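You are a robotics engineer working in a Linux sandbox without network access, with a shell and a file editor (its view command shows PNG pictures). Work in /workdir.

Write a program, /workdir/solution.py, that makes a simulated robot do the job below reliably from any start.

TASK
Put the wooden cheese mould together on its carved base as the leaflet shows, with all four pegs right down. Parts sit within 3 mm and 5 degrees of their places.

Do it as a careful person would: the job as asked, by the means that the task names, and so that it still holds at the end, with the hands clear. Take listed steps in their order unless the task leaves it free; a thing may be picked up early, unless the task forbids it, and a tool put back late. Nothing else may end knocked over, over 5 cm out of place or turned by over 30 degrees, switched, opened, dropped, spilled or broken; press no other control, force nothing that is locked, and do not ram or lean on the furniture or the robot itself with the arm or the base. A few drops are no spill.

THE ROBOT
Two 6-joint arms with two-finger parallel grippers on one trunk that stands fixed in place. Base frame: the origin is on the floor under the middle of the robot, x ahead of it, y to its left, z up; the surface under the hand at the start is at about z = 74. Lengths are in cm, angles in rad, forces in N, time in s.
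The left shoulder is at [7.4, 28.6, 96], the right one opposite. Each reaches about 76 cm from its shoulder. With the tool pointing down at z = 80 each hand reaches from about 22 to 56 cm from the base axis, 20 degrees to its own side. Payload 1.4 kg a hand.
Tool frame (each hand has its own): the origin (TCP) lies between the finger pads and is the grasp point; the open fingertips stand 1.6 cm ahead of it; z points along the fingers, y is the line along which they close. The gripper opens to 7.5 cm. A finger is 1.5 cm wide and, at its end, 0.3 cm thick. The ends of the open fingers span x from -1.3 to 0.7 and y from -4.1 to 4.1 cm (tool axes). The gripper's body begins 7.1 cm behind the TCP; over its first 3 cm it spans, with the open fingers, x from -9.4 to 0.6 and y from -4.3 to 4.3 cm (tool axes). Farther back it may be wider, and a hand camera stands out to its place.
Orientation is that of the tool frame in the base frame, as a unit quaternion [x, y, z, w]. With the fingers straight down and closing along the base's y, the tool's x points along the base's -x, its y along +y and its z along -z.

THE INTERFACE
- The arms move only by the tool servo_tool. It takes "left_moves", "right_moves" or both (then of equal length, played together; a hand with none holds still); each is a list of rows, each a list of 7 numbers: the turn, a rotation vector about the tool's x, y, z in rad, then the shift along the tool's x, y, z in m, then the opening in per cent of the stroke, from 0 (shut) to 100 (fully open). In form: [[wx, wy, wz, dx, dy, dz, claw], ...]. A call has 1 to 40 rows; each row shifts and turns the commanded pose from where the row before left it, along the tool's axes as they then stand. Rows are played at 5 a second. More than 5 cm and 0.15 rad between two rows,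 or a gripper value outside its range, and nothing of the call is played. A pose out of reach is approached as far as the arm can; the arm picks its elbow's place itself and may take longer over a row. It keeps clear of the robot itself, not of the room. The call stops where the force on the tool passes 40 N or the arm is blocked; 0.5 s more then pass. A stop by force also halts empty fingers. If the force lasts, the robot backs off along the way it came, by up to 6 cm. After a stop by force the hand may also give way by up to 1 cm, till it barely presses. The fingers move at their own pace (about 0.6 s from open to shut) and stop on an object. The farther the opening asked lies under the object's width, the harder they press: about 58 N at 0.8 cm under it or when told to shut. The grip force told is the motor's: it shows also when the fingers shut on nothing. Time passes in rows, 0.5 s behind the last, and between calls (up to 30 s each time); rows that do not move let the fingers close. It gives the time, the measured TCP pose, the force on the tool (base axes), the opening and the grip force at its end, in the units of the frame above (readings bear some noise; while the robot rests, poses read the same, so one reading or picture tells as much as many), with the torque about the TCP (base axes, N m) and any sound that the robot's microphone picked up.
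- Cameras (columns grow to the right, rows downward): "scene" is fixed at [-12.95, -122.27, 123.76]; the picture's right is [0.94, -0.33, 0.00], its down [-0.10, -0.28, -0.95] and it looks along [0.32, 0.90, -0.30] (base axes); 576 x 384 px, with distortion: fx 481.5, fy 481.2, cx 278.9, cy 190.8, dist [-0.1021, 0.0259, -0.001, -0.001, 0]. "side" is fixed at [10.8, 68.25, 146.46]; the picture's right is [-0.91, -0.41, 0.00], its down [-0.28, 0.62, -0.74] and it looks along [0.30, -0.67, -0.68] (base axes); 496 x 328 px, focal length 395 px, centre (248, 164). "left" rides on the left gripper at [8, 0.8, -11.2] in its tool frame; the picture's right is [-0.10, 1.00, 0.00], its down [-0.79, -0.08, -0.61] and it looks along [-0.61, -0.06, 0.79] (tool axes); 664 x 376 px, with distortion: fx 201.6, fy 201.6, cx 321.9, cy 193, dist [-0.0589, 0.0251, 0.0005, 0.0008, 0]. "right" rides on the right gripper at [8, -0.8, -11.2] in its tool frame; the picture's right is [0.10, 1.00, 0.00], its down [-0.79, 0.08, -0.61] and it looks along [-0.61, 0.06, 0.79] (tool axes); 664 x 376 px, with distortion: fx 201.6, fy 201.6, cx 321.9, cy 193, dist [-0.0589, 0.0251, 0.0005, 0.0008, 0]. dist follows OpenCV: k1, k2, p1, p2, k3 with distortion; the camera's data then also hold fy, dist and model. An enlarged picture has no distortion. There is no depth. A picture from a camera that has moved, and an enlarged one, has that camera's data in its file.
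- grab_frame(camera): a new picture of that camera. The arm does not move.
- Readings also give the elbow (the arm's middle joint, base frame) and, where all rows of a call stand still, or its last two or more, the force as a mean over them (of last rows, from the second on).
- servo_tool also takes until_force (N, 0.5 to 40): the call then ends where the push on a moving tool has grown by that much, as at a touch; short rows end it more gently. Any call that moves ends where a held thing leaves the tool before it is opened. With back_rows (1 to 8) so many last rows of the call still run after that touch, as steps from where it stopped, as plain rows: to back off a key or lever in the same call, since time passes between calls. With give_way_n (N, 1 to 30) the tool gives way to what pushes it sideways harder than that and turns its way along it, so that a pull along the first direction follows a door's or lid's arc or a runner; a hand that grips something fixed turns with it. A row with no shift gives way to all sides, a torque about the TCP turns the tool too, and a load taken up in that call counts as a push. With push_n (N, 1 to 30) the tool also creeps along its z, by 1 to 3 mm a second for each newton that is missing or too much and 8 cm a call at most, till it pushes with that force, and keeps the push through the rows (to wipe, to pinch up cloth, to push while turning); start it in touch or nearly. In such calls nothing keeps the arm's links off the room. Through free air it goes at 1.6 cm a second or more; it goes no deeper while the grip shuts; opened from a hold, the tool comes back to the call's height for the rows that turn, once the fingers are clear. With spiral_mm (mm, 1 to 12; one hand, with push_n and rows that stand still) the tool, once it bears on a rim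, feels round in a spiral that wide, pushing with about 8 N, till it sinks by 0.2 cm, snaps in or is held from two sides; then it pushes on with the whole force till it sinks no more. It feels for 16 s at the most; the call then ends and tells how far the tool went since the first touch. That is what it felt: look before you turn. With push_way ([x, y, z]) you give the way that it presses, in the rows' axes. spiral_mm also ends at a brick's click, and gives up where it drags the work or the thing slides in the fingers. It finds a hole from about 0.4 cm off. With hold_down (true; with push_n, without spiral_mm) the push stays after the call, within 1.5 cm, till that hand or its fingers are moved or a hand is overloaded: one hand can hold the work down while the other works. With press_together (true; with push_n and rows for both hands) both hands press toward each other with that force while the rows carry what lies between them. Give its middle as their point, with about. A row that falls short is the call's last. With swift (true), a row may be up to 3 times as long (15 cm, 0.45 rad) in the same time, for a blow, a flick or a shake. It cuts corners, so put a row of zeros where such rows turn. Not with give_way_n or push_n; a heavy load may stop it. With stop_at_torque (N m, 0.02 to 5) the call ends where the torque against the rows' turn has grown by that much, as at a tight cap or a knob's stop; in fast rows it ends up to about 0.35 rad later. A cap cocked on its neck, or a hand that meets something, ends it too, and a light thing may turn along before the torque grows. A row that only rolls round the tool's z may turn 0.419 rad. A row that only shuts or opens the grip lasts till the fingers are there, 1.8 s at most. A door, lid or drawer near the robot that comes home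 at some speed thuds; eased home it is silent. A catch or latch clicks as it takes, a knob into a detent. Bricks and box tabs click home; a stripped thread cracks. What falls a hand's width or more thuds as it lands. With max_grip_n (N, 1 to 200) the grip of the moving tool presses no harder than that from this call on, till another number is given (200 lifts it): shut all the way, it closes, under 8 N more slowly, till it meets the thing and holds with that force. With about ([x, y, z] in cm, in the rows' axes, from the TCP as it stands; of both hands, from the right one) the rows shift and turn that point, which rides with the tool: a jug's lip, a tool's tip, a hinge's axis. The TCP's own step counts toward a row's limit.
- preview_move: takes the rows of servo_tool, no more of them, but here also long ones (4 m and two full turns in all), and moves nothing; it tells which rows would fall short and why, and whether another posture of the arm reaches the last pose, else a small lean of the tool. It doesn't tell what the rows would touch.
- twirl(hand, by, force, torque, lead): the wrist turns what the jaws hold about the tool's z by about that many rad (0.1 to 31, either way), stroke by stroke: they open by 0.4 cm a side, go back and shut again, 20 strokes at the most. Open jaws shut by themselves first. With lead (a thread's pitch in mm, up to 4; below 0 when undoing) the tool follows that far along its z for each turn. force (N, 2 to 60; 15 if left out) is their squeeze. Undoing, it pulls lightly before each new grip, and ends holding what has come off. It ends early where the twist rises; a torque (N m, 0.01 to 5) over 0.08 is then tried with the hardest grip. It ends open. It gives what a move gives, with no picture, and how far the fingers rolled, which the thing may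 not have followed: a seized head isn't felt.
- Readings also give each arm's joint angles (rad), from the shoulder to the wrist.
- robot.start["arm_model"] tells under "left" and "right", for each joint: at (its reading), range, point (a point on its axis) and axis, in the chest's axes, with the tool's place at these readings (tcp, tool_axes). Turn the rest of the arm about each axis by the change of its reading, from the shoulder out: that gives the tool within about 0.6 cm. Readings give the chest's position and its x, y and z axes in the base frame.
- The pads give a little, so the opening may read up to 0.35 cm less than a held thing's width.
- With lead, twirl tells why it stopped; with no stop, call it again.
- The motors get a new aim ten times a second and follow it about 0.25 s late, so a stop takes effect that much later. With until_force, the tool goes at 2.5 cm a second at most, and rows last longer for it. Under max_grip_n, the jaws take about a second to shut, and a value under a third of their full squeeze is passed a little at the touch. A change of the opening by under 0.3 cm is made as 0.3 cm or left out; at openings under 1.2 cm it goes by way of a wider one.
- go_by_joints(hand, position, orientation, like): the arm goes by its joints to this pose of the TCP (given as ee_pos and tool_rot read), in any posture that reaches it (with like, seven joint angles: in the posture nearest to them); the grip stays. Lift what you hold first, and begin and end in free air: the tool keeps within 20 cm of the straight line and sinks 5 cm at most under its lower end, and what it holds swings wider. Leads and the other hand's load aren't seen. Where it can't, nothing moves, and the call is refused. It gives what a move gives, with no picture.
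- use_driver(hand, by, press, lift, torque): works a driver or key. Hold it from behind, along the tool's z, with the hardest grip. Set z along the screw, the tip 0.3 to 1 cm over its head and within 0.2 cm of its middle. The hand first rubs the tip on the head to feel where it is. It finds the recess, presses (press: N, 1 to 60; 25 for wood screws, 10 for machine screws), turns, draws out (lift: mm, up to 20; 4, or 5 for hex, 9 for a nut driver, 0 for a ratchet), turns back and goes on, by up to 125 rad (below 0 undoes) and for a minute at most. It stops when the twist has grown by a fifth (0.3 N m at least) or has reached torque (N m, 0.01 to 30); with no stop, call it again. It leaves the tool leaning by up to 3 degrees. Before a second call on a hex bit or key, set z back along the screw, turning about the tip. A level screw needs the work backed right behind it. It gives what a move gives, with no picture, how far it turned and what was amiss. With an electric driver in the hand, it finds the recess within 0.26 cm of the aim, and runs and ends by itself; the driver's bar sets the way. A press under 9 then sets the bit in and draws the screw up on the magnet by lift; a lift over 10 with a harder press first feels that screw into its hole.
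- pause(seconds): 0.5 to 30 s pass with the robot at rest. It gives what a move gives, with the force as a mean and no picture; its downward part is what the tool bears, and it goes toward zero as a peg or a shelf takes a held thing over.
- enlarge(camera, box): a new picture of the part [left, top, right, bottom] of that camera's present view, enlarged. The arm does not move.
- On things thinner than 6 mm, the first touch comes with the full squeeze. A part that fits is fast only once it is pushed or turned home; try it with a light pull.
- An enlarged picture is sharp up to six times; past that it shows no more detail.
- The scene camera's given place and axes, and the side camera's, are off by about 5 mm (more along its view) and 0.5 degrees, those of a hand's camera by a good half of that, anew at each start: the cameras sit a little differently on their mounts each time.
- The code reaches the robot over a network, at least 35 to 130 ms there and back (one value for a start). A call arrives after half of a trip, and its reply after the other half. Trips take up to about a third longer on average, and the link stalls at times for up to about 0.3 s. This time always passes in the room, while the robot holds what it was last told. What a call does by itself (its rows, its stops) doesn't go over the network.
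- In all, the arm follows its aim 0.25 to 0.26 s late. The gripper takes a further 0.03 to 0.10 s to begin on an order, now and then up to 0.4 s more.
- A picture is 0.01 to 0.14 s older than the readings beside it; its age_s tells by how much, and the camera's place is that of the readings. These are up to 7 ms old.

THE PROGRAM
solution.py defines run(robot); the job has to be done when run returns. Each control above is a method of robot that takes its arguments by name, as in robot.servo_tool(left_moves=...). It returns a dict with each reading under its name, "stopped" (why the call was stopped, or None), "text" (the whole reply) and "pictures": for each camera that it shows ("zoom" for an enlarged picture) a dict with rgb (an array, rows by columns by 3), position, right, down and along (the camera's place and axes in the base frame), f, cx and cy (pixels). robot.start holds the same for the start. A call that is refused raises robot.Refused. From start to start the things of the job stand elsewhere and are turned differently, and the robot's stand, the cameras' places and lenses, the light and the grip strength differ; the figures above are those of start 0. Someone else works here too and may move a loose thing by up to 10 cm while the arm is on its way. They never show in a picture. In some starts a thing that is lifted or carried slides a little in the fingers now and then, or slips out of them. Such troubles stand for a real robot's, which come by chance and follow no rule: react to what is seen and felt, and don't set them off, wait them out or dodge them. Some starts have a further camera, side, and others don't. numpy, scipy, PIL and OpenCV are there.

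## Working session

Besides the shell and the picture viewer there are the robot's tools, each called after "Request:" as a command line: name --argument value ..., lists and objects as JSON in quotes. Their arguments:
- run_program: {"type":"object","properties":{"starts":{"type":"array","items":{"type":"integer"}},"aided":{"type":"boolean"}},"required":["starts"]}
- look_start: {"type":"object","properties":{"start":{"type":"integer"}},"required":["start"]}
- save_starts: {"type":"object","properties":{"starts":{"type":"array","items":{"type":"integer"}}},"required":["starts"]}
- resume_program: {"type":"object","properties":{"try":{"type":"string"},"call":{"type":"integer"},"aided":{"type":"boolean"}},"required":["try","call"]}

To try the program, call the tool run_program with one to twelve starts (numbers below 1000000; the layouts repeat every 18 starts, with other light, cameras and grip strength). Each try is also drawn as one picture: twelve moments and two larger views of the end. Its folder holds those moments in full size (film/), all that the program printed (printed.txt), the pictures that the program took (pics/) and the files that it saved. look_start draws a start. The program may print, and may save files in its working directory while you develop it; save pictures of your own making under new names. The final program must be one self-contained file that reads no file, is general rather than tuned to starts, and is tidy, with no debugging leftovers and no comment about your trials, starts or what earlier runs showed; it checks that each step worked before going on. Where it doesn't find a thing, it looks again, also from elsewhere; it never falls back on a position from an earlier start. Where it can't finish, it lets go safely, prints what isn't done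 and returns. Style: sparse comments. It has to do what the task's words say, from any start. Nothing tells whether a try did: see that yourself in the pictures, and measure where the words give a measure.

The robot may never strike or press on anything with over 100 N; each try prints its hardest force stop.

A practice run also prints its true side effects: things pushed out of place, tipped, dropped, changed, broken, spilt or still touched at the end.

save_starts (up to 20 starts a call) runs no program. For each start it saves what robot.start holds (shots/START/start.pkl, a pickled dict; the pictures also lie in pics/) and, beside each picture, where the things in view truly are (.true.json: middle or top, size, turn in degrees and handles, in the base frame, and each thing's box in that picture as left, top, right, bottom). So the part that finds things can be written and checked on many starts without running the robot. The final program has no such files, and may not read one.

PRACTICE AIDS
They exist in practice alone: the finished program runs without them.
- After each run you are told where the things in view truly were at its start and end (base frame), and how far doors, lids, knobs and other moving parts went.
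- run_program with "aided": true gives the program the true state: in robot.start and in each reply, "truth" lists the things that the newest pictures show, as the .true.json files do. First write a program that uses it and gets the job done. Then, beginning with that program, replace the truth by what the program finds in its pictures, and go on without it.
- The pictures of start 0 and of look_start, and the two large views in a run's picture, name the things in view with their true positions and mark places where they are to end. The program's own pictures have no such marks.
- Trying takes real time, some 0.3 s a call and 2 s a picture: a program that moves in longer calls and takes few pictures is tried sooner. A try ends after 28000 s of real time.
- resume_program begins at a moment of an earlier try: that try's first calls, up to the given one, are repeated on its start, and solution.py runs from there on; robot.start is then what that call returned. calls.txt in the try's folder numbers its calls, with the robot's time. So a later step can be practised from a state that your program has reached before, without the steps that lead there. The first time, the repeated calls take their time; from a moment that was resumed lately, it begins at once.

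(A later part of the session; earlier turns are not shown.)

```bash
cd /workdir && cat src/d_arm.py src/e_world.py
```

```text
# ---------------------------------------------------------------- one arm

class Trouble(Exception):
    """A step did not go as it should."""


# Per joint: how far the command must lead before it moves, and how much a small step scatters.
FRICTION = np.array([0.7, 1.8, 1.15, 0.8, 0.8, 0.85]) * DEG
SCATTER = np.array([0.12, 0.25, 0.3, 0.1, 0.07, 0.3]) * DEG
STIFFNESS = np.array([80, 80, 80, 10, 10, 10]) * 100.0
# How far a fit may move a held thing in the fingers.
LOOSE, FIRM = (0.15, 0.05, 0.2, 0.008, 0.04, 0.008), 0.0
ON_TIP, ON_EDGE = (0.15, 0.05, 0.01, 0.008, 0.05, 0), (0.25, 0.06, 0.01, 0.012, 0.002, 0.015)
IN_HOLE = (0.01, 0.02, 0.15, 0.004, 0.01, 0)
MOVING = np.array([[k >> j & 1 for j in range(6)] for k in range(1, 64)], float)


class Arm:
    """Poses given to it are true ones; `error` (in axes that swing with the arm) leads there from the readings."""

    def __init__(self, robot, name):
        self.robot, self.name, self.side = robot, name, 1 if name == 'left' else -1
        self.take(robot.start)
        self.command = self.read
        self.lens = View(robot.start['pictures'][name])
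        self.mount, self.calibrated = inv(self.read) @ self.lens.C, False
        self.error = np.zeros(6)
        self.claw = 100.0
        self.stick = FRICTION * [[1, 1.1, 1, 0.9, 0.9, 0.9], [1, 0.9, 1, 0.9, 1, 1]]
        self.held = self.grip = self.seat = None
        self.slack, self.failures = FIRM, []

    def take(self, reply):
        signs = (-self.side, 1, 1, 1, self.side, self.side)
        q = (np.delete(reply[self.name + '_joint angles'], 2) - (0, 0, 0, 0, np.pi / 2, 0)) * signs
        T = pose(Rot.from_quat(reply[self.name + '_tool_rot']).as_matrix(), reply[self.name + '_ee_pos'])
        weight = np.repeat((0.07, 0.5), 3)
        J = jacobian(self.side, q) * weight[:, None]
        self.q = q + np.linalg.solve(J.T @ J + np.eye(6), J.T @ (offset(tool_pose(self.side, q), T) * weight))
        self.read, self.gap = tool_pose(self.side, self.q), reply[self.name + '_finger_gap']

    def swing(self, T):
        return np.kron(np.eye(2), rotm((0, 0, np.arctan2(T[1, 3] - 30 * self.side, T[0, 3] - 6))))

    @property
    def T(self):
        return moved(self.read, self.swing(self.read) @ self.error)

    @property
    def camera(self):
        return self.T @ self.mount

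    @property
    def load(self):
        """The held thing's pose."""
        return self.T @ self.grip

    def correct(self, T):
        self.error = self.swing(self.read).T @ offset(self.read, T)

    def angles(self, T):
        """The joint readings at which the tool truly is at T."""
        return joints(self.side, moved(T, -self.swing(T) @ self.error))[0]

    def play(self, qs, **options):
        rows, poses, last = [], [], self.command
        for q in qs:
            goal = tool_pose(self.side, np.clip(q, LOW + (0, 0, FORE_BEND, 0, 0, 0), HIGH))
            if goal[0, 3] < 32:
                tries = goal + np.arange(0, 12, 0.1)[:, None, None] * (shift(1) - np.eye(4))
                goal = tries[np.argmax(clearance(tries, max(self.gap, 0.075 * self.claw), ROBOT) > 0.25)]
            d = offset(last, goal)
            n = int(max(np.linalg.norm(d[:3]) / 4.8, np.linalg.norm(d[3:]) / 0.145)) + 1
            for T in [between(last, goal, k / n) for k in range(1, n + 1)]:
                step = inv(last) @ T
                rows.append([*map(float, rotv(step)), *map(float, step[:3, 3] / 100), float(self.claw)])
                poses.append(last := T)
        for i in range(0, len(rows), 40):
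            reply = self.robot.servo_tool(**{self.name + '_moves': rows[i:i + 40]}, **options)
            self.take(reply)
            self.command = self.read if reply['stopped'] else poses[i:i + 40][-1]
            if self.held and not self.claw and self.gap < (0.3 if self.held.shape is BASE else 0.9):
                part, self.held = self.held, None
                raise Trouble(f'a {part.name} slipped out of the {self.name} hand')
            if reply['stopped']:
                raise Trouble(reply['stopped'])
            if 'out of reach' in reply['text']:
                self.rejoin()
                raise Trouble(f'the {self.name} arm fell short')

    def rejoin(self):
        """Sets the command to where the arm stands: the robot may have cut rows short."""
        self.command = self.read
        with contextlib.suppress(self.robot.Refused):
            self.take(self.robot.go_by_joints(hand=self.name, position=self.read[:3, 3].tolist(),
                                              orientation=Rot.from_matrix(self.read[:3, :3]).as_quat().tolist()))

    def follow(self, qs, strain=0.0):
        """Plays joint angles, each ahead by the friction that holds its joint back."""
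        qs = np.array(qs)
        lead, leads = np.zeros(6), []
        for step in np.diff(qs, axis=0, prepend=[self.q]):
            lead = np.clip(lead + 2.5 * step, -0.75 * self.stick[0], 0.75 * self.stick[1])
            leads.append(lead)
        qs = qs + strain
        self.play([*(qs + leads), *[qs[-1] + lead] * 2, qs[-1]])

    def stretch(self, A, B, pace, swing=False):
        """Poses from A to B, eased in and out: on a straight line, or by the joints."""
        qa, qb = joints(self.side, np.array([A, B]))[0]
        size = max(np.linalg.norm(B[:3, 3] - A[:3, 3]) / pace, np.abs(qb - qa).max() / 0.11 if swing else 0,
                   np.linalg.norm(rotv(inv(A) @ B)) / 0.11)
        t = np.arange(1, (n := int(1.25 * size) + 1) + 1) / n
        t = 0.5 * t + 0.25 * (1 - np.cos(np.pi * t))
        return [tool_pose(self.side, qa + s * (qb - qa)) if swing else between(A, B, s) for s in t]

    def slide(self, *goals, pace=1.5, force=np.zeros(3)):
        """Moves on straight lines, allowing for a force that the held thing's foot has to exert."""
        poses = [self.T, *goals]
        strain = force @ jacobian(self.side, self.q, self.grip[:3, 3])[:3] / STIFFNESS if self.held else 0.0
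        self.follow([self.angles(T) for A, B in zip(poses, poses[1:]) for T in self.stretch(A, B, pace)], strain)

    def settle(self, goal, point=(0, 0, 0), tol=(0.15, 0.15, 0.2, 0.02, 0.02, 0.02), axes=np.eye(4), above=0.0, tries=8,
               free=True):
        """Nudges the joints over their friction till the tool's `point` is within tol (along axes) of goal's,
        or that far above it on the arc along which the shoulder alone lowers it."""
        tol = np.asarray(tol, float)
        for left in range(tries, -1, -1):
            J = jacobian(self.side, self.q, point)
            miss = offset(self.T @ shift(*point), goal @ shift(*point))
            scale = np.kron(np.eye(2), axes[:3, :3].T) / tol[:, None]
            if above:
                scale = scale @ (np.eye(6) - np.outer(J[:, 1] / J[2, 1] - np.eye(6)[2], np.eye(6)[2]))
                miss += above * J[:, 1] / J[2, 1]
            miss, J = scale @ miss, scale @ J
            if np.abs(miss).max() < 1 or not left:
                return np.abs(miss).max() < 1
            A = J * MOVING[:, None]
            dq = np.linalg.solve(A.swapaxes(1, 2) @ A + np.diag(0.002 / SCATTER ** 2), (miss @ A)[..., None])[..., 0]
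            cost = ((dq @ J.T - miss) ** 2).sum(1) + 0.3 * ((A * (SCATTER + 0.25 * np.abs(dq))[:, None]) ** 2).sum((1, 2))
            self.nudge(dq[np.argmin(cost + 0.1 * MOVING.sum(1))], free)

    def nudge(self, dq, learn):
        q, way, moving = self.q, (dq > 0).astype(int), np.abs(dq) > 0.02 * DEG
        stick = self.stick[way, range(6)]
        if np.abs(dq).max() < 0.5 * DEG:
            self.play([q + moving * (1.5 * np.sign(dq) * stick + 1.6 * dq), q + dq])
        else:
            self.play([q + moving * (np.sign(dq) * stick + 0.8 * dq)] * 3 + [q + 0.8 * dq])
        got = (self.q - q) * np.sign(dq)
        lack = np.where(got < np.minimum(0.05 * DEG, 0.4 * np.abs(dq)), 0.1 * FRICTION, 0.5 * (np.abs(dq) - got))
        stick = stick + learn * moving * np.clip(lack, -0.15 * FRICTION, 0.15 * FRICTION)
        self.stick[way, range(6)] = np.clip(stick, 0.4 * FRICTION, 1.8 * FRICTION)

    def sink(self, depth):
        """Lowers the hand by the shoulder alone; friction holds the other joints where they are."""
        q, way = self.q, np.eye(6)[1]
        dq = -depth / jacobian(self.side, q)[2, 1]
        lead = np.sign(dq) * self.stick[int(dq > 0), 1]
        self.play([q + way * (lead + s * dq) for s in (0, 0.3, 0.6, 0.9, 0.9)] + [q + way * dq])

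    def rise(self, height):
        top = self.T[2, 3] + height
        for more in (0.4, 0.9, 1.5, 2.2):
            if top - self.T[2, 3] > 0.3:
                self.sink(self.T[2, 3] - top - more)

    def press(self, goal, newtons):
        """Eases the command to where the tool, held at goal, bears down so hard with the held thing's foot."""
        q, force = self.angles(goal), -newtons * UP
        J = jacobian(self.side, q, self.grip[:3, 3])
        way = np.linalg.solve(J, np.r_[-UP, 0, 0, 0])
        end = q + force @ J[:3] / STIFFNESS + np.clip(way, -0.6 * self.stick[0], 0.6 * self.stick[1])
        start = joints(self.side, self.command)[0]
        self.play([start + s * (end - start) for s in (0.25, 0.5, 0.75, 1, 1)])

    def relax(self):
        start = joints(self.side, self.command)[0]
        self.play([start + s * (self.q - start) for s in (0.4, 0.8, 1)])

    def set_claw(self, width):
        self.claw = float(np.clip(width / 7.5 * 100, 0, 100))
        self.play([self.q] * 4)

    @contextlib.contextmanager
    def lightly(self, newtons):
        try:
            self.play([self.q] * 4, max_grip_n=newtons)
            yield
        finally:
            self.play([self.q] * 4, max_grip_n=200)

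    def picture(self, pts=None):
        """A picture from the hand's camera; enlarged round pts (world) if given."""
        if pts is None:
            return View(self.robot.grab_frame(camera=self.name)['pictures'][self.name])
        X = apply(inv(self.camera), pts)
        X[:, 2] = np.maximum(X[:, 2], np.maximum(0.5 * np.hypot(X[:, 0], X[:, 1]), 1))
        uv = cv2.projectPoints(X, np.zeros(3), np.zeros(3), self.lens.K, self.lens.dist)[0][:, 0]
        lo, hi = np.clip(uv.min(0), 0, self.lens.size - 60), np.clip(uv.max(0), 60, self.lens.size)
        frame = [int(v) for v in (*lo, *np.maximum(hi, lo + 40))]
        return View(self.robot.enlarge(camera=self.name, box=frame)['pictures']['zoom'])


# ---------------------------------------------------------------- keeping track of things

# Shifts and turns in a thing's own axes: its play in a seat, the same when it may have ridden up,
# and how much of a measured offset it keeps.
PLAY = {TENON: (0.4, 0.08, 0.1, 0.015, 0.012, 0.012), SLOTTED: (0.15, 0.4, 0.05, 0.02, 0.006, 0.03),
        PEG: (0.06, 0.06, 0.4, 0.02, 0.02, 0)}
ASKEW = {TENON: (0.4, 0.06, 0.25, 0.015, 0.04, 0.012), SLOTTED: (0.08, 0.4, 0.2, 0.03, 0.03, 0.03),
         PEG: (0.2, 0.06, 0.4, 0.03, 0.03, 0)}
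KEEPS = {TENON: (1, 0.5, 0.3, 0.3, 0.3, 0.5), SLOTTED: (0.5, 1, 0.3, 0.3, 0.3, 1), PEG: (0.5, 0.5, 1, 0.5, 0.5, 0)}
STRAYS = {TENON: grid((0, 2.5, 0.1), (2, 0.6, 0.3)), SLOTTED: grid((1, 2.5, 0.1), (5, 0.1, 0.025)), PEG: grid((2, 3.5, 0.15))}
SLIPS = {LOOSE: grid((0, 2.6, 0.2), (2, 2.2, 0.2), (4, 0.45, 0.025)), IN_HOLE: grid((2, 1.2, 0.1))}
# A lone wall's short edges are all that tells where it is along its length.
WALL_ENDS = 4


class Bench:
    """`things` are those whose places are known; `lost` holds the others as families: a thing and what sits on it."""

    def __init__(self, robot):
        self.arms = [Arm(robot, 'left'), Arm(robot, 'right')]
        self.base, self.block = Thing(BASE, np.eye(4)), Thing(BLOCK, np.eye(4))
        pegs = [Thing(PEG, seat, self.block, seat) for seat in BLOCK_SEATS]
        self.things, self.area = [], None
        self.lost = [[self.base], [self.block, *pegs]] + [[Thing(shape, np.eye(4))] for shape in (TENON, SLOTTED) * 2]

    def other(self, arm):
        return self.arms[arm.side > 0]

    def all(self, shape, on=...):
        return [t for t in self.things if t.shape is shape and on in (..., t.on)]

    def family(self, root):
        return [root] + [t for t in self.things if t.on is root]

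    def vacant(self, root, seat):
        return all(np.linalg.norm((t.seat - seat)[:2, 3]) > 2 for t in sum(self.lost, self.things) if t.on is root)

    def scene(self, arm, anchor, play):
        """Items for a fit, those of self.things first."""
        items = []
        for t in self.things:
            if t is arm.held:
                items.append(Item(t.shape, inv(arm.mount) @ arm.grip, arm.slack, rides=True, pivot=inv(arm.grip)[:3, 3]))
            elif t.on is anchor:
                items.append(Item(t.shape, anchor.T @ t.seat @ twist(t.stray * KEEPS[t.shape]), play[t.shape]))
            else:
                items.append(Item(t.shape, t.T, used=t is anchor, ends=WALL_ENDS if t.wall else 1))
        if (other := self.other(arm)).held is anchor:
            items += gripper_items(anchor.T @ inv(other.grip), other.gap, rides=False)
        return items + gripper_items(inv(arm.mount), arm.gap) + [Item(STAND, np.eye(4), used=False)]

    def guesses(self, arm, view, anchor, doubt):
        """Camera poses from which the anchor would look as in the picture, likeliest first."""
        C, items = arm.camera, self.scene(arm, anchor, PLAY)
        step = 0.1 + 0.1 * doubt
        heights = (2, min(doubt, 1.6), 0.4) if anchor.wall else (2, 0.3 * doubt, 0.6)
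        moves = grid((0, doubt, step), (1, doubt, step), heights, (5, 0.05 * doubt, step / 9))
        middle = shift(*anchor.middle)
        reach = np.clip(0.9 * step * view.f / np.linalg.norm(C[:3, 3] - anchor.middle), 2.5, 10)
        chosen = [k for k, item in enumerate(items) if item.used and not item.rides]
        score = scan(view, items, seen_from(C, items), chosen, inv(C) @ middle @ moves @ inv(middle) @ C, reach)
        score -= 0.02 * (moves[:, :2, 3] ** 2).sum(1) / doubt ** 2
        for _ in range(10 if anchor.wall else 3):
            best = moves[score.argmax()]
            yield middle @ inv(best) @ inv(middle) @ C
            score[np.linalg.norm((moves - best)[:, :3, 3] * (1, 1, anchor.wall), axis=1) < 0.6] -= 1
        yield C

    def match(self, arm, view, C, anchor, doubt, play=PLAY):
        """Fits the anchor, what sits on it and what the hand holds; gives the share of edges found, camera and items."""
        items = self.scene(arm, anchor, play)
        slack = (*[0.3 + 0.35 * doubt] * 2, 0.1 + 0.3 * doubt, *[0.005 + 0.01 * doubt] * 2, 0.03)
        windows = (max(12, int(view.f / 25)), max(10, int(view.f / 45)), 6, 4)[doubt < 2.5:]
        C = fit(view, C, items, slack, shift(*(C @ inv(arm.mount))[:3, 3]), windows)
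        poses, before, jumped = seen_from(C, items), [copy.copy(item) for item in items], []
        for k, (t, item) in enumerate(zip(self.things, items)):
            if item.used and t is not anchor and item.share < 0.9 and (arm.slack in SLIPS or not item.rides):
                moves = item.pivot @ (SLIPS[arm.slack] if item.rides else STRAYS[t.shape]) @ inv(item.pivot)
                score = scan(view, items, poses, [k], poses[k] @ moves @ inv(poses[k]), max(3, view.f / 150))
                score -= 0.015 * np.linalg.norm(moves[:, :3, 3], axis=1)
                if score.max() > score[len(score) // 2] + 0.03:
                    item.T = item.T @ moves[score.argmax()]
                    jumped.append(k)
        if jumped:
            C = fit(view, C, items, slack, shift(*(C @ inv(arm.mount))[:3, 3]), windows[-3:])
            for k in jumped:
                if items[k].share < before[k].share + 0.06:
                    items[k] = before[k]
        fixed, own = [item for item in items if item.used and not item.rides], items[self.things.index(anchor)]
        share = sum(item.found for item in fixed) / (sum(item.seen for item in fixed) + 5)
        return max(share, own.found / (own.seen + 10) - 0.05), C, items

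    def close_up(self, arm, anchor, doubt, region=None):
        region = np.vstack([t.pts for t in self.family(anchor)]) if region is None else region
        if arm.held and np.linalg.norm(arm.T[:3, 3] - anchor.middle) < 22:
            region = np.vstack([region, apply(arm.load, arm.held.shape.pts)])
        return arm.picture(around(region, 0.8 + 0.8 * doubt))

    def look(self, arm, view, anchor, doubt=0.6, least=0.6, play=PLAY):
        """Measures the anchor, what sits on it and what the hand holds; tells whether the anchor was found.
        A difference along the table moves the things; one in height or tilt is the arm's."""
        fits = []
        for C in self.guesses(arm, view, anchor, doubt):
            fits.append(self.match(arm, view, C, anchor, doubt, play))
            if fits[-1][0] > (0.85 if anchor is self.base else 0.94):
                break
        share, C, items = max(fits, key=lambda f: f[0])
        if share < least:
            return False
        tool = C @ inv(arm.mount)
        along = flat(*arm.T[:2, 3], 0, -offset(arm.T, tool)[5]) @ shift(*-tool[:2, 3])
        arm.correct(along @ tool)
        for t, item in zip(self.things, items):
            if item.used:
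                t.share = item.share if item.seen > 6 else np.nan
                if t is arm.held:
                    arm.grip = arm.mount @ item.T if t.share > 0.6 else arm.grip
                    t.T = arm.load
                else:
                    t.T = along @ (item.T if t.share > 0.6 else t.T)
        return True

    def see(self, arm, anchor, doubt=0.6, region=None):
        """Looks, and looks again more widely where the anchor or the held thing is not as expected."""
        view = self.close_up(arm, anchor, doubt, region)
        if not self.look(arm, view, anchor, doubt, 0.72):
            view = self.close_up(arm, anchor, doubt + 2)
            if not self.look(arm, view, anchor, doubt + 2, 0.68):
                raise Trouble(f'the {anchor.name} is not where it was')
        if arm.held and arm.held.share < 0.65 and arm.slack != IN_HOLE:
            grip, slack = arm.grip, arm.slack
            arm.slack, view = LOOSE, self.close_up(arm, anchor, 1.5)
            self.look(arm, view, anchor)
            if arm.held.share < 0.45:
                raise Trouble(f'the {arm.held.name} has shifted in the {arm.name} hand')
            old, new = (apply(inv(arm.mount) @ T, arm.held.shape.pts) for T in (grip, arm.grip))
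            if (np.linalg.norm(np.cross(old, new), axis=1) / np.linalg.norm(old, axis=1)).max() < 0.1:
                arm.grip, arm.slack = grip, slack
        return view

    def calibrate(self, arm):
        """Finds where the fingers truly are in their camera's view."""
        view = arm.picture(apply(arm.T, box((-4, 1.5), (-5.2, 5.2), (-2, 2.5))))
        fingers = [Item(FINGERS[s], shift(y=s * arm.gap / 2)) for s in (-1, 1)]
        moves = grid((0, 0.8, 0.1), (1, 0.8, 0.1), (2, 0.9, 0.3))
        mount = arm.mount @ inv(moves[scan(view, fingers, seen_from(arm.mount, fingers), [0, 1], moves, 6).argmax()])
        mount = fit(view, mount, fingers, (0.3, 0.3, 0.3, 0.003, 0.003, 0.003), mount, (12, 8, 6, 4))
        if min(f.share for f in fingers) > 0.5:
            arm.mount, arm.calibrated = mount, True

    def travel(self, arm, goal):
        """Up, over and down to the goal, above everything on the table."""
        body = np.vstack([gripper_points(arm.gap)] + ([apply(arm.grip, arm.held.shape.pts)] if arm.held else []))
        floor = max([81.5] + [t.pts[:, 2].max() for t in sum(self.lost, self.things) if t.on]) + 2.8

        def raised(T):
            pts = apply(T, body)
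            return shift(z=max(0, (np.interp(pts[:, 0], (18, 22), (max(floor, 88), floor)) - pts[:, 2]).max())) @ T

        A, B = raised(arm.T), raised(goal)
        path = arm.stretch(arm.T, A, 2) + [raised(T) for T in arm.stretch(A, B, 4, True)] + arm.stretch(B, goal, 2)
        arm.follow([arm.angles(T) for T in path])
        arm.rejoin()
        if arm.held:
            arm.held.T = arm.load

    def park(self, arm):
        goal = flat(24, 44 * arm.side, 97, 0.6 * arm.side) @ DOWN
        if np.linalg.norm(arm.T[:3, 3] - goal[:3, 3]) > 4:
            self.travel(arm, goal)

    def go(self, arm, goal):
        self.park(self.other(arm))
        self.travel(arm, goal)
```

```bash
cd /workdir && cat src/f_find.py src/g_plan.py
```

```text
# ---------------------------------------------------------------- finding things

ON_SIDE = shift(0, WALL_H / 2, THICK / 2) @ turn(x=np.pi / 2)
RESTS = {BASE: [np.eye(4)], BLOCK: [np.eye(4)], TENON: [np.eye(4), ON_SIDE], SLOTTED: [np.eye(4), ON_SIDE],
         PEG: [shift(-3.5, 0, 0.29) @ turn(y=84 * DEG)]}
# For the left hand: x, y, z, heading and tilt.
LOOKOUTS = [(41, 22, 100.5, 0, 7), (26, 22, 100.5, 0, 2), (38, 34, 99.5, -70, 0), (36, 6, 99, 0, 8), (36, 42, 100.5, 20, 5),
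            (47, 12, 96, -20, 12), (27, 12, 97, -40, -4)]


def shades(view):
    return np.dstack([tint(view.soft), np.log(view.soft.mean(2) + 12)])


def table_shade(view, C):
    uv = view.project(apply(inv(C), box(np.arange(28, 62, 2), np.arange(-50, 51, 2), (TABLE_Z,))))
    return np.median(sample(shades(view), uv[view.inside(uv)][None])[0], axis=0)


def colours(view, C, grey, hiders):
    """Each pixel's colour; BLACK where the hiders are."""
    shade = shades(view) - grey
    colour = np.linalg.norm(shade[:, :, None, :2] - TINT[:BLACK], axis=3).argmin(2)
    colour[(colour == PALE) & (shade[..., 2] < -0.55)] = GREY
    colour[(colour < ORANGE) & (shade[..., 2] > -0.9) & (shade[..., 0] > np.maximum(0.13, 1.25 * shade[..., 1]))] = BROWN
    w, h = view.size // 4
    rays = view.rays(box(range(w), range(h), (0,))[:, :2] * 4 + 1.5)
    hidden = cast(rays, hiders, seen_from(C, hiders), 0.3)[1].reshape(w, h).T >= 0
    return np.where(cv2.resize(hidden.astype(np.uint8), colour.shape[::-1]), BLACK, colour)


def patches(colour, kinds, least=3):
    return cv2.morphologyEx(np.isin(colour, kinds).astype(np.uint8), cv2.MORPH_OPEN, np.ones((least, least), np.uint8))


@functools.lru_cache(None)
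def probes(shape):
    """Points spread over a shape's edges."""
    ends = np.vstack([s.pts[s.edges[:, :2]] for s in shape.solids])
    pts = np.vstack([ends[:, 0] + t * (ends[:, 1] - ends[:, 0]) for t in np.linspace(0, 1, 9)])
    chosen = [pts[0]]
    for _ in range(40):
        chosen.append(pts[np.linalg.norm(pts[:, None] - chosen, axis=2).min(1).argmax()])
    return np.array(chosen)


def candidates(view, C, colour, spots, thing, rest):
    """Poses over the spots in which a thing that rests so would fill a patch of its colour, and their misfit."""
    shape = thing.shape
    mask = patches(colour, (PALE, BROWN) if shape is BLOCK else shape.colour, 1 if shape is PEG else 3)
    inward = cv2.distanceTransform(mask, cv2.DIST_L2, 3) - cv2.distanceTransform(1 - mask, cv2.DIST_L2, 3)
    hidden = patches(colour, (BLACK, PALE, BROWN) if shape is BASE else BLACK)

    def depths(pts):
        X = apply(inv(C), pts)
        uv = view.project(X)
        return sample(inward, uv) * X[..., 2] / view.f, (sample(hidden, uv) > 0) | ~view.inside(uv)

    pts = apply(rest, probes(shape))
    depth, unseen = depths(spots[:, None] + pts.mean(0))
    spots = spots[(depth[:, 0] > -0.5) | unseen[:, 0] & (shape is BASE)]
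    if not len(spots):
        return
    yaws = yaw_of(thing.T) + np.arange(-90, 270 if shape is PEG else 90, 7.5) * DEG
    misfit = []
    for yaw in yaws:
        depth, unseen = depths(spots[:, None] + apply(turn(z=yaw), pts))
        outside = np.where(unseen, 0.35, np.clip(-depth, 0, 1.5)).mean(1)
        rim = np.sort(np.where(unseen, 1.0, np.clip(depth, 0, 2)), axis=1)[:, :len(pts) // 2].mean(1)
        misfit.append(outside + 0.4 * rim)
    misfit, best = np.min(misfit, axis=0), np.argmin(misfit, axis=0)
    for _ in range(6 if shape is PEG else 3):
        k = misfit.argmin()
        if misfit[k] < (0.5 if shape is BASE else 0.3):
            yield misfit[k], flat(*spots[k], yaws[best[k]]) @ rest
        misfit[np.linalg.norm(spots - spots[k], axis=1) < 7] = 9


class Finder(Bench):
    @contextlib.contextmanager
    def supposing(self, family, T):
        """Tries a lost family at T; it stays there if it is taken off the lost list meanwhile."""
        poses, move = [t.T for t in family], T @ inv(family[0].T)
        for t in family:
            t.T = move @ t.T
        self.things += family
        yield family[0]
        if family in self.lost:
            del self.things[-len(family):]
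            for t, before in zip(family, poses):
                t.T = before

    def offers(self, arm, view, grey, spots):
        """Misfit, lost family and pose for the patches over these spots."""
        hiders = gripper_items(inv(arm.mount), arm.gap) + [Item(t.shape, t.T) for t in self.things if t is not self.base]
        colour = colours(view, arm.camera, grey, hiders)
        if self.base in self.things:
            spots = spots + BASE_H * UP * (distance(spots[:, None] + UP, [self.base]) < 0)[:, None]
        for family in {f[0].shape: f for f in self.lost}.values():
            free = np.ones(len(spots), bool)
            for t in self.things:
                if not t.on and t is not self.base and t is not arm.held and PEG not in (t.shape, family[0].shape):
                    free &= np.linalg.norm(spots[:, :2] - t.middle[:2], axis=1) > (10 if t.shape is family[0].shape else 4.5)
            for rest in RESTS[family[0].shape] if free.any() else ():
                for misfit, T in candidates(view, arm.camera, colour, spots[free], family[0], rest):
                    yield misfit, family, T

    def identify(self, arm, grey, pts):
        """Zooms in on these points, and tells whether a lost thing was found there."""
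        view, near = arm.picture(around(pts, 3.5)), np.arange(-4, 4.1, 0.5)
        fits = []
        for _, family, T in list(self.offers(arm, view, grey, box(pts[:, 0].mean() + near, pts[:, 1].mean() + near, (TABLE_Z,)))):
            with self.supposing(family, T) as root:
                fits.append((self.match(arm, view, next(self.guesses(arm, view, root, 2)), root, 3)[0], family, T))
        share, family, T = max(fits, key=lambda f: f[0], default=(0, None, None))
        if share > 0.65:
            with self.supposing(family, T) as root:
                if self.sees(arm, view, root, 0.5) and self.look(arm, view, root, 3, 0.8):
                    self.lost.remove(family)
                    return True
        return False

    def sees(self, arm, view, thing, share=0.8):
        """Whether so much of the thing is in the view and not behind the robot's stand."""
        X, stand = apply(inv(arm.camera) @ thing.T, probes(thing.shape)), [Item(STAND, np.eye(4))]
        free = cast(X / X[:, 2:], stand, seen_from(arm.camera, stand))[0] > X[:, 2]
        return thing in self.things and (free & view.inside(view.project(X))).mean() > share

    def try_holes(self, arm, family, root, seats):
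        """Looks whether a lost peg stands in one of these holes."""
        view, peg = self.close_up(arm, root, 4), family[0]
        for seat in seats:
            if family in self.lost and self.vacant(root, seat):
                peg.on, peg.seat = root, seat
                with self.supposing(family, root.T @ seat @ shift(z=1)):
                    if self.look(arm, view, root, 2) and peg.share > 0.75:
                        self.lost.remove(family)
                    else:
                        peg.on = None

    def search(self, arm):
        """Goes through the patches of wood in the hand's view, the likeliest first."""
        view, tried, misses = arm.picture(), [], 0
        grey = table_shade(view, arm.camera)
        if self.sees(arm, view, self.base):
            self.look(arm, self.close_up(arm, self.base, 4), self.base, 4, 0.75)
        spots = box(np.arange(14, 70), np.arange(-60, 61), (TABLE_Z,))
        spots = spots[np.linalg.norm(spots[:, :2] - arm.camera[:2, 3], axis=1) < 36]
        while self.lost and misses < 3:
            offers = [(misfit - 0.25 * (family[0] is self.base), apply(T, family[0].shape.pts))
                      for misfit, family, T in self.offers(arm, view, grey, spots)]
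            offers = [(misfit, pts) for misfit, pts in offers
                      if all(np.linalg.norm(apply(arm.T, p) - pts.mean(0)) > 5 for p in tried)]
            if not offers:
                break
            pts = min(offers, key=lambda offer: offer[0])[1]
            tried.append(apply(inv(arm.T), pts.mean(0)))
            misses += not self.identify(arm, grey, pts)
        for root, seats in ((self.block, BLOCK_SEATS), (self.base, SEATS[PEG])):
            for family in [f for f in self.lost if f[0].shape is PEG and self.sees(arm, view, root)]:
                self.try_holes(arm, family, root, seats)

    def survey(self):
        """Finds anew everything that is not in a hand."""
        held = [arm.held for arm in self.arms if arm.held]
        self.lost += [self.family(t) for t in self.things if not t.on and t not in held]
        self.things = held
        for (x, y, z, heading, tilt), arm in itertools.product(LOOKOUTS, self.arms):
            if not self.lost and all(arm.calibrated for arm in self.arms):
                break
            with contextlib.suppress(Trouble):
                self.go(arm, flat(x, y * arm.side, z, heading * arm.side * DEG) @ DOWN @ turn(y=-tilt * DEG))
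            if not arm.calibrated and not arm.held:
                self.calibrate(arm)
            self.search(arm)
        if self.lost:
            raise Trouble('not found: ' + ', '.join(family[0].name for family in self.lost))
        if self.area is None:
            pts = np.vstack([t.pts for t in self.things])
            self.area = np.maximum(pts.min(0), (22, -45, 0)), np.minimum(pts.max(0), (56, 45, 99))


# ---------------------------------------------------------------- planning

def holds(places, tilts):
    """Tool poses in a part's frame, and the risk in each."""
    ways = [(p, tilt) for p in places for tilt in tilts]
    return (np.array([shift(*p) @ DOWN @ turn(y=-tilt * DEG) @ shift(z=-0.7) for p, tilt in ways]),
            np.array([0.05 * p[0] ** 2 + 2 * (p[2] - places[0][2]) + ((tilt - 5) / 25) ** 2 for p, tilt in ways]))


def spins(n):
    return np.array([turn(z=2 * np.pi * k / n) for k in range(n)])


TILTS = range(-20, 36, 5)
WALL_HOLDS = holds([(x, 0, z) for x in (-3, -1.5, 0, 1.5, 3) for z in (4.3, 5.1)], TILTS)
HOLDS = {TENON: WALL_HOLDS, SLOTTED: WALL_HOLDS, PEG: holds([(0, 0, 6.35)], TILTS),
         BASE: holds([(x, s * 7.07, DECK + 0.75) for x in (-3.6, 0, 3.6) for s in (-1, 1)], range(-5, 36, 5))}
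SPINS = {TENON: spins(2), SLOTTED: spins(2), PEG: spins(24), BASE: spins(2)}
OPENING = {TENON: 3.2, SLOTTED: 3.2, PEG: 2.9, BASE: 2.0}
GRIPPED = {TENON: 1.55, SLOTTED: 1.55, PEG: 1.58, BASE: 0.68}
# A standing wall may be taken askew: it rights itself between the closing fingers.
SKEWS = np.array([0, -12, 12, -24, 24]) * DEG
# A lying wall is taken by its edges, a lying peg by its head; these holds are in level frames under the part.
FLAT_HOLDS = {TENON: (EDGE_HOLDS := holds([(3, 0, 1), (1.5, 0, 1)], range(-15, 26, 5))), SLOTTED: EDGE_HOLDS,
              PEG: holds([(0, 0, 1.1)], range(-25, 36, 5))}
LEVELS = {shape: inv(RESTS[shape][-1]) @ shift(2.75 * (shape is PEG)) @ spins(2) for shape in FLAT_HOLDS}
WALL_FLIPS = shift(z=WALL_H / 2) @ np.vstack([spins(2), spins(2) @ turn(x=np.pi)]) @ shift(z=-WALL_H / 2)
TAKING_OVER = holds([(-3.5, 0, 4.5)], [20])[0][0]

# A wall's seat has its y pointing outward, a peg's its x.
SEATS = {TENON: [S @ shift(0, SEAT, DECK) for S in spins(2)],
         SLOTTED: [S @ flat(5.8, 0, DECK, -np.pi / 2) for S in spins(2)],
         PEG: [S @ shift(HOLE_X, u * SEAT, DECK + WALL_H - PEG_SHAFT) for S in spins(2) for u in (-1, 1)]}
APPROACH = {TENON: [shift(), shift(z=2.5), shift(0, -2.8, 2.5)], SLOTTED: [shift(), shift(0, 4.8, 1), shift(0, 5.3, 3)],
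            PEG: [shift(z=0.5), shift(z=4.5), shift(GAUGE_X - HOLE_X, 0, 7)]}
HOPELESS = 40.0


def shortfall(room, enough, least):
    return 5 * (np.maximum(enough - room, 0) / (enough - least)) ** 2 + HOPELESS * (room < least)


def reach_risk(side, tools):
    return shortfall(leeway(side, tools).min(0), 4.0, 0.8)


def crowd_risk(tools, gap, things):
    near = [t for t in things if np.linalg.norm(tools[..., :2, 3] - t.T[:2, 3], axis=-1).min() < 28]
    return shortfall(clearance(tools, gap, near).min(0), 1.0, 0.2) if near else 0.0


def stand_risk(tools, gap):
    return shortfall(clearance(tools, gap, ROBOT).min(0), 3.2, 0.0) if tools[..., 0, 3].min() < 35 else 0.0


def tool_risk(arm, tools, gap, things=()):
    """The risk in leading a tool through poses (step, ...); those near a grasp that has failed are shunned."""
    risk = reach_risk(arm.side, tools) + stand_risk(tools, gap) + crowd_risk(tools, gap, things)
    for T in arm.failures:
        D = inv(T) @ tools[0]
        risk = risk + 8 * np.exp(-(D[..., :3, 3] ** 2).sum(-1) / 16 - (4 - np.trace(D, axis1=-2, axis2=-1)) / 0.07)
    return risk


def opening(part):
    """How wide the fingers come at a part."""
    if part.on or part.shape in (PEG, BASE):
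        return OPENING[part.shape]
    return 7.5 if part.lying else 4.6


def tilt_of(grip):
    """The tool's tilt when a thing held so is upright."""
    return np.arctan2(-grip[..., 0, 2], -grip[..., 2, 2])


@functools.lru_cache(None)
def seat_ways(shape, k):
    """Tool poses (step, spin, hold) in the base's frame for filling a seat, and their risk amid the other parts."""
    seat = SEATS[shape][k]
    tools = (seat @ np.array(APPROACH[shape]))[:, None, None] @ SPINS[shape][:, None] @ HOLDS[shape][0]
    stages = list(SEATS)[:list(SEATS).index(shape) + 1]
    others = [Thing(kind, T) for kind in stages for T in SEATS[kind] if T is not seat]
    risk = crowd_risk(tools, OPENING[shape], others) + HOLDS[shape][1]
    if shape is PEG:
        outward = np.sign(seat[0, 3]) * ((tools[1] @ shift(8, 0, -11.2))[..., 0, 3] - seat[0, 3])
        risk = risk + np.interp(outward, (-3, 0), (2.5, 0)) + (np.minimum(TILTS, 0) / 8) ** 2
    return tools, risk


def put_risk(arm, base, shape, k, things=()):
    tools, risk = seat_ways(shape, k)
    return risk + tool_risk(arm, base @ tools, OPENING[shape], things)


def pick_ways(arm, part, things):
    """Poses, in the part's frame, in which the fingers may meet it; the holds; and the risk (way, hold) in each."""
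    if part.lying:
        ways, (grips, risk) = LEVELS[part.shape], FLAT_HOLDS[part.shape]
        if part.shape is PEG:
            risk = np.abs(tilt_of(np.linalg.inv(ways[:, None] @ grips))) * 3 - 2.5
    else:
        skews = SKEWS[:1] if part.shape in (PEG, BASE) else SKEWS
        ways = np.array([shift(z=5) @ turn(x=a) @ shift(z=-5) @ S for a in skews for S in SPINS[part.shape]])
        grips, risk = HOLDS[part.shape][0], np.repeat(6 * np.abs(skews), len(SPINS[part.shape]))[:, None]
    tools = (part.T @ np.array([ways, ways @ shift(z=3)]))[:, :, None] @ grips
    return ways, grips, risk + tool_risk(arm, tools, opening(part), [t for t in things if t is not part])


def sweep(arm, base, things, tilt):
    """Tool poses that swing a peg, held across the fingers, upright against a face of the mould, and its grip after."""
    start = tilt_of(arm.grip)
    way = np.sign(start)
    faces = [base.T @ seat @ flat(x, u * THICK / 2, WALL_H, u * way * np.pi / 2)
             for shape, u in ((TENON, 1), (TENON, -1), (SLOTTED, 1)) for seat in SEATS[shape] for x in (-2.5, 0, 2.5)]
    steps = []
    for out, up, s in [(2, 1, 0), (2, -2, 0)] + [(0.2 - 0.2 * s, 0.6 * s - 2, s) for s in np.linspace(0, 1, 5)] + [(1.2, -1.4, 1)]:
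        hold = holds([(0, 0, 6.25)], [(start + s * (tilt - start)) / DEG])[0][0]
        steps.append(shift(way * out, 0, up) @ turn(y=(1 - s) * (start - tilt) / 2) @ hold)
    tools = np.array(faces) @ np.array(steps)[:, None]
    return tools[:, np.argmin(tool_risk(arm, tools, arm.gap, [t for t in things if t is not arm.held]))], inv(hold)


def matchings(risk):
    """The least total risk of giving each part (row) a seat (column), and that choice of seats."""
    rows = range(len(risk))
    return min((sum(risk[i][k] for i, k in zip(rows, order)), order) for order in itertools.permutations(range(len(risk[0])), len(risk)))


def vantage(base):
    """The side and tool pose for a slanting view across the tenon walls, which shows heights apart from shifts."""
    ways = list(itertools.product((0, 180), range(-45, 46, 15), (8, 16, 24), (25, 29)))
    sight = shift(8, 0, -11.2) @ turn(y=-22 * DEG)
    tools = np.array([base.T @ flat(0, 0, 5, (90 + half + off) * DEG) @ DOWN @ turn(y=-tilt * DEG) @ turn(y=-22 * DEG)
                      @ shift(z=-reach) @ inv(sight) for half, off, tilt, reach in ways])
    plain = np.array([(off / 25) ** 2 + ((tilt - 24) / 12) ** 2 + reach / 10 for _, off, tilt, reach in ways])
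    risk = np.array([plain + reach_risk(side, tools[None]) + stand_risk(tools[None], 7.5) for side in (1, -1)])
    side, k = np.unravel_index(risk.argmin(), risk.shape)
    return (1, -1)[side], tools[k]


def footprint(thing):
    (x0, y0, _), (x1, y1, _) = thing.shape.pts.min(0), thing.shape.pts.max(0)
    t = np.linspace(0, 1, 13)
    xs, ys = x0 + t * (x1 - x0), y0 + t * (y1 - y0)
    return apply(thing.T, np.vstack([box(xs, (y0, y1), (1,)), box((x0, x1), ys, (1,))]))


def resting_places(arm, things, area):
    """Poses on the table in which a hand may leave what it holds, with their risk; the safest first."""
    shape = arm.held.shape
    rest = min([np.eye(4), *RESTS[shape]], key=lambda T: (T @ inv(arm.grip))[2, 2])
    spots = box(range(27, 52, 3), range(-39, 40, 3), np.arange(0, 360, 20) * DEG)
    poses = np.array([flat(x, y, TABLE_Z, yaw) for x, y, yaw in spots]) @ rest
    pts = probes(shape) @ poses[:, :3, :3].swapaxes(1, 2) + poses[:, None, :3, 3]
    risk = tool_risk(arm, np.array([poses, shift(z=4) @ poses]) @ inv(arm.grip), arm.gap + 2, things)
    inside = np.minimum(pts - area[0], area[1] - pts)[..., :2].min((1, 2))
    risk += shortfall(distance(pts, things), 6, 2.5) + shortfall(inside, 1.5, -1.5) + 0.06 * np.abs(spots[:, 1])
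    return [(risk[k], poses[k]) for k in np.argsort(risk)]


def better_place(arms, things, base):
    """Where to draw the base so that the arms reach every seat: (its poses on the way, arm, hold), or None to leave it."""
    loose = [t for t in things if t is not base]
    picks = {(arm, t): pick_ways(arm, t, things)[2].min(None if t.lying else 0) for arm in arms for t in loose if t.shape in SEATS}

    def job_risk(T):
        total = 0.0
        for shape, seats in SEATS.items():
            puts = {arm: [put_risk(arm, T, shape, k).min(0) for k in range(len(seats))] for arm in arms}
            total += matchings([[min((picks[arm, t] + puts[arm][k]).min() for arm in arms) for k in range(len(seats))]
                                for t in loose if t.shape is shape])[0]
        return total

    def route(move, haste):
        """Poses on the way; with haste the turn comes before the shift."""
        return [moved(base.T, np.r_[move[:2] * s ** haste, 0, 0, 0, move[2] * (1 - (1 - s) ** haste)]) for s in np.arange(1, 9) / 8]

    rims = np.vstack([footprint(t) for t in loose if not t.on])
    grabs = {arm: pick_ways(arm, base, things)[2] + HOLDS[BASE][1] for arm in arms}
    best, choice = job_risk(base.T) - 6, None
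    moves = box(np.arange(-15, 2, 1.5), np.arange(-12, 13, 2), np.arange(-72, 73, 12) * DEG)
    efforts = 0.3 * np.hypot(moves[:, 0], moves[:, 1]) + 3 * np.abs(moves[:, 2])
    for effort, move in zip(np.sort(efforts), moves[np.argsort(efforts)]):
        if effort + 4 > best:
            break
        room, path = max(((distance(rims, [Thing(BASE, T) for T in path]), path) for path in (route(move, 1), route(move, 2.5))),
                         key=lambda way: way[0])
        if room < 0.5 or apply(path[-1], BASE.pts)[:, 0].min() < max(rims[:, 0].min(), 23):
            continue
        risk = effort + 2 * max(2.5 - room, 0) + job_risk(path[-1])
        if risk < best:
            tools = np.array(path[1::2])[:, None, None] @ SPINS[BASE][:, None] @ HOLDS[BASE][0]
            crowd = crowd_risk(tools, OPENING[BASE], loose) + stand_risk(tools, OPENING[BASE])
            for arm, grab in grabs.items():
                both = risk + 0.5 * (grab + crowd + reach_risk(arm.side, tools))
                if both.min() < best:
                    spin, hold = np.unravel_index(both.argmin(), both.shape)
                    best, choice = both.min(), (path, arm, SPINS[BASE][spin] @ HOLDS[BASE][0][hold])
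    return choice
```

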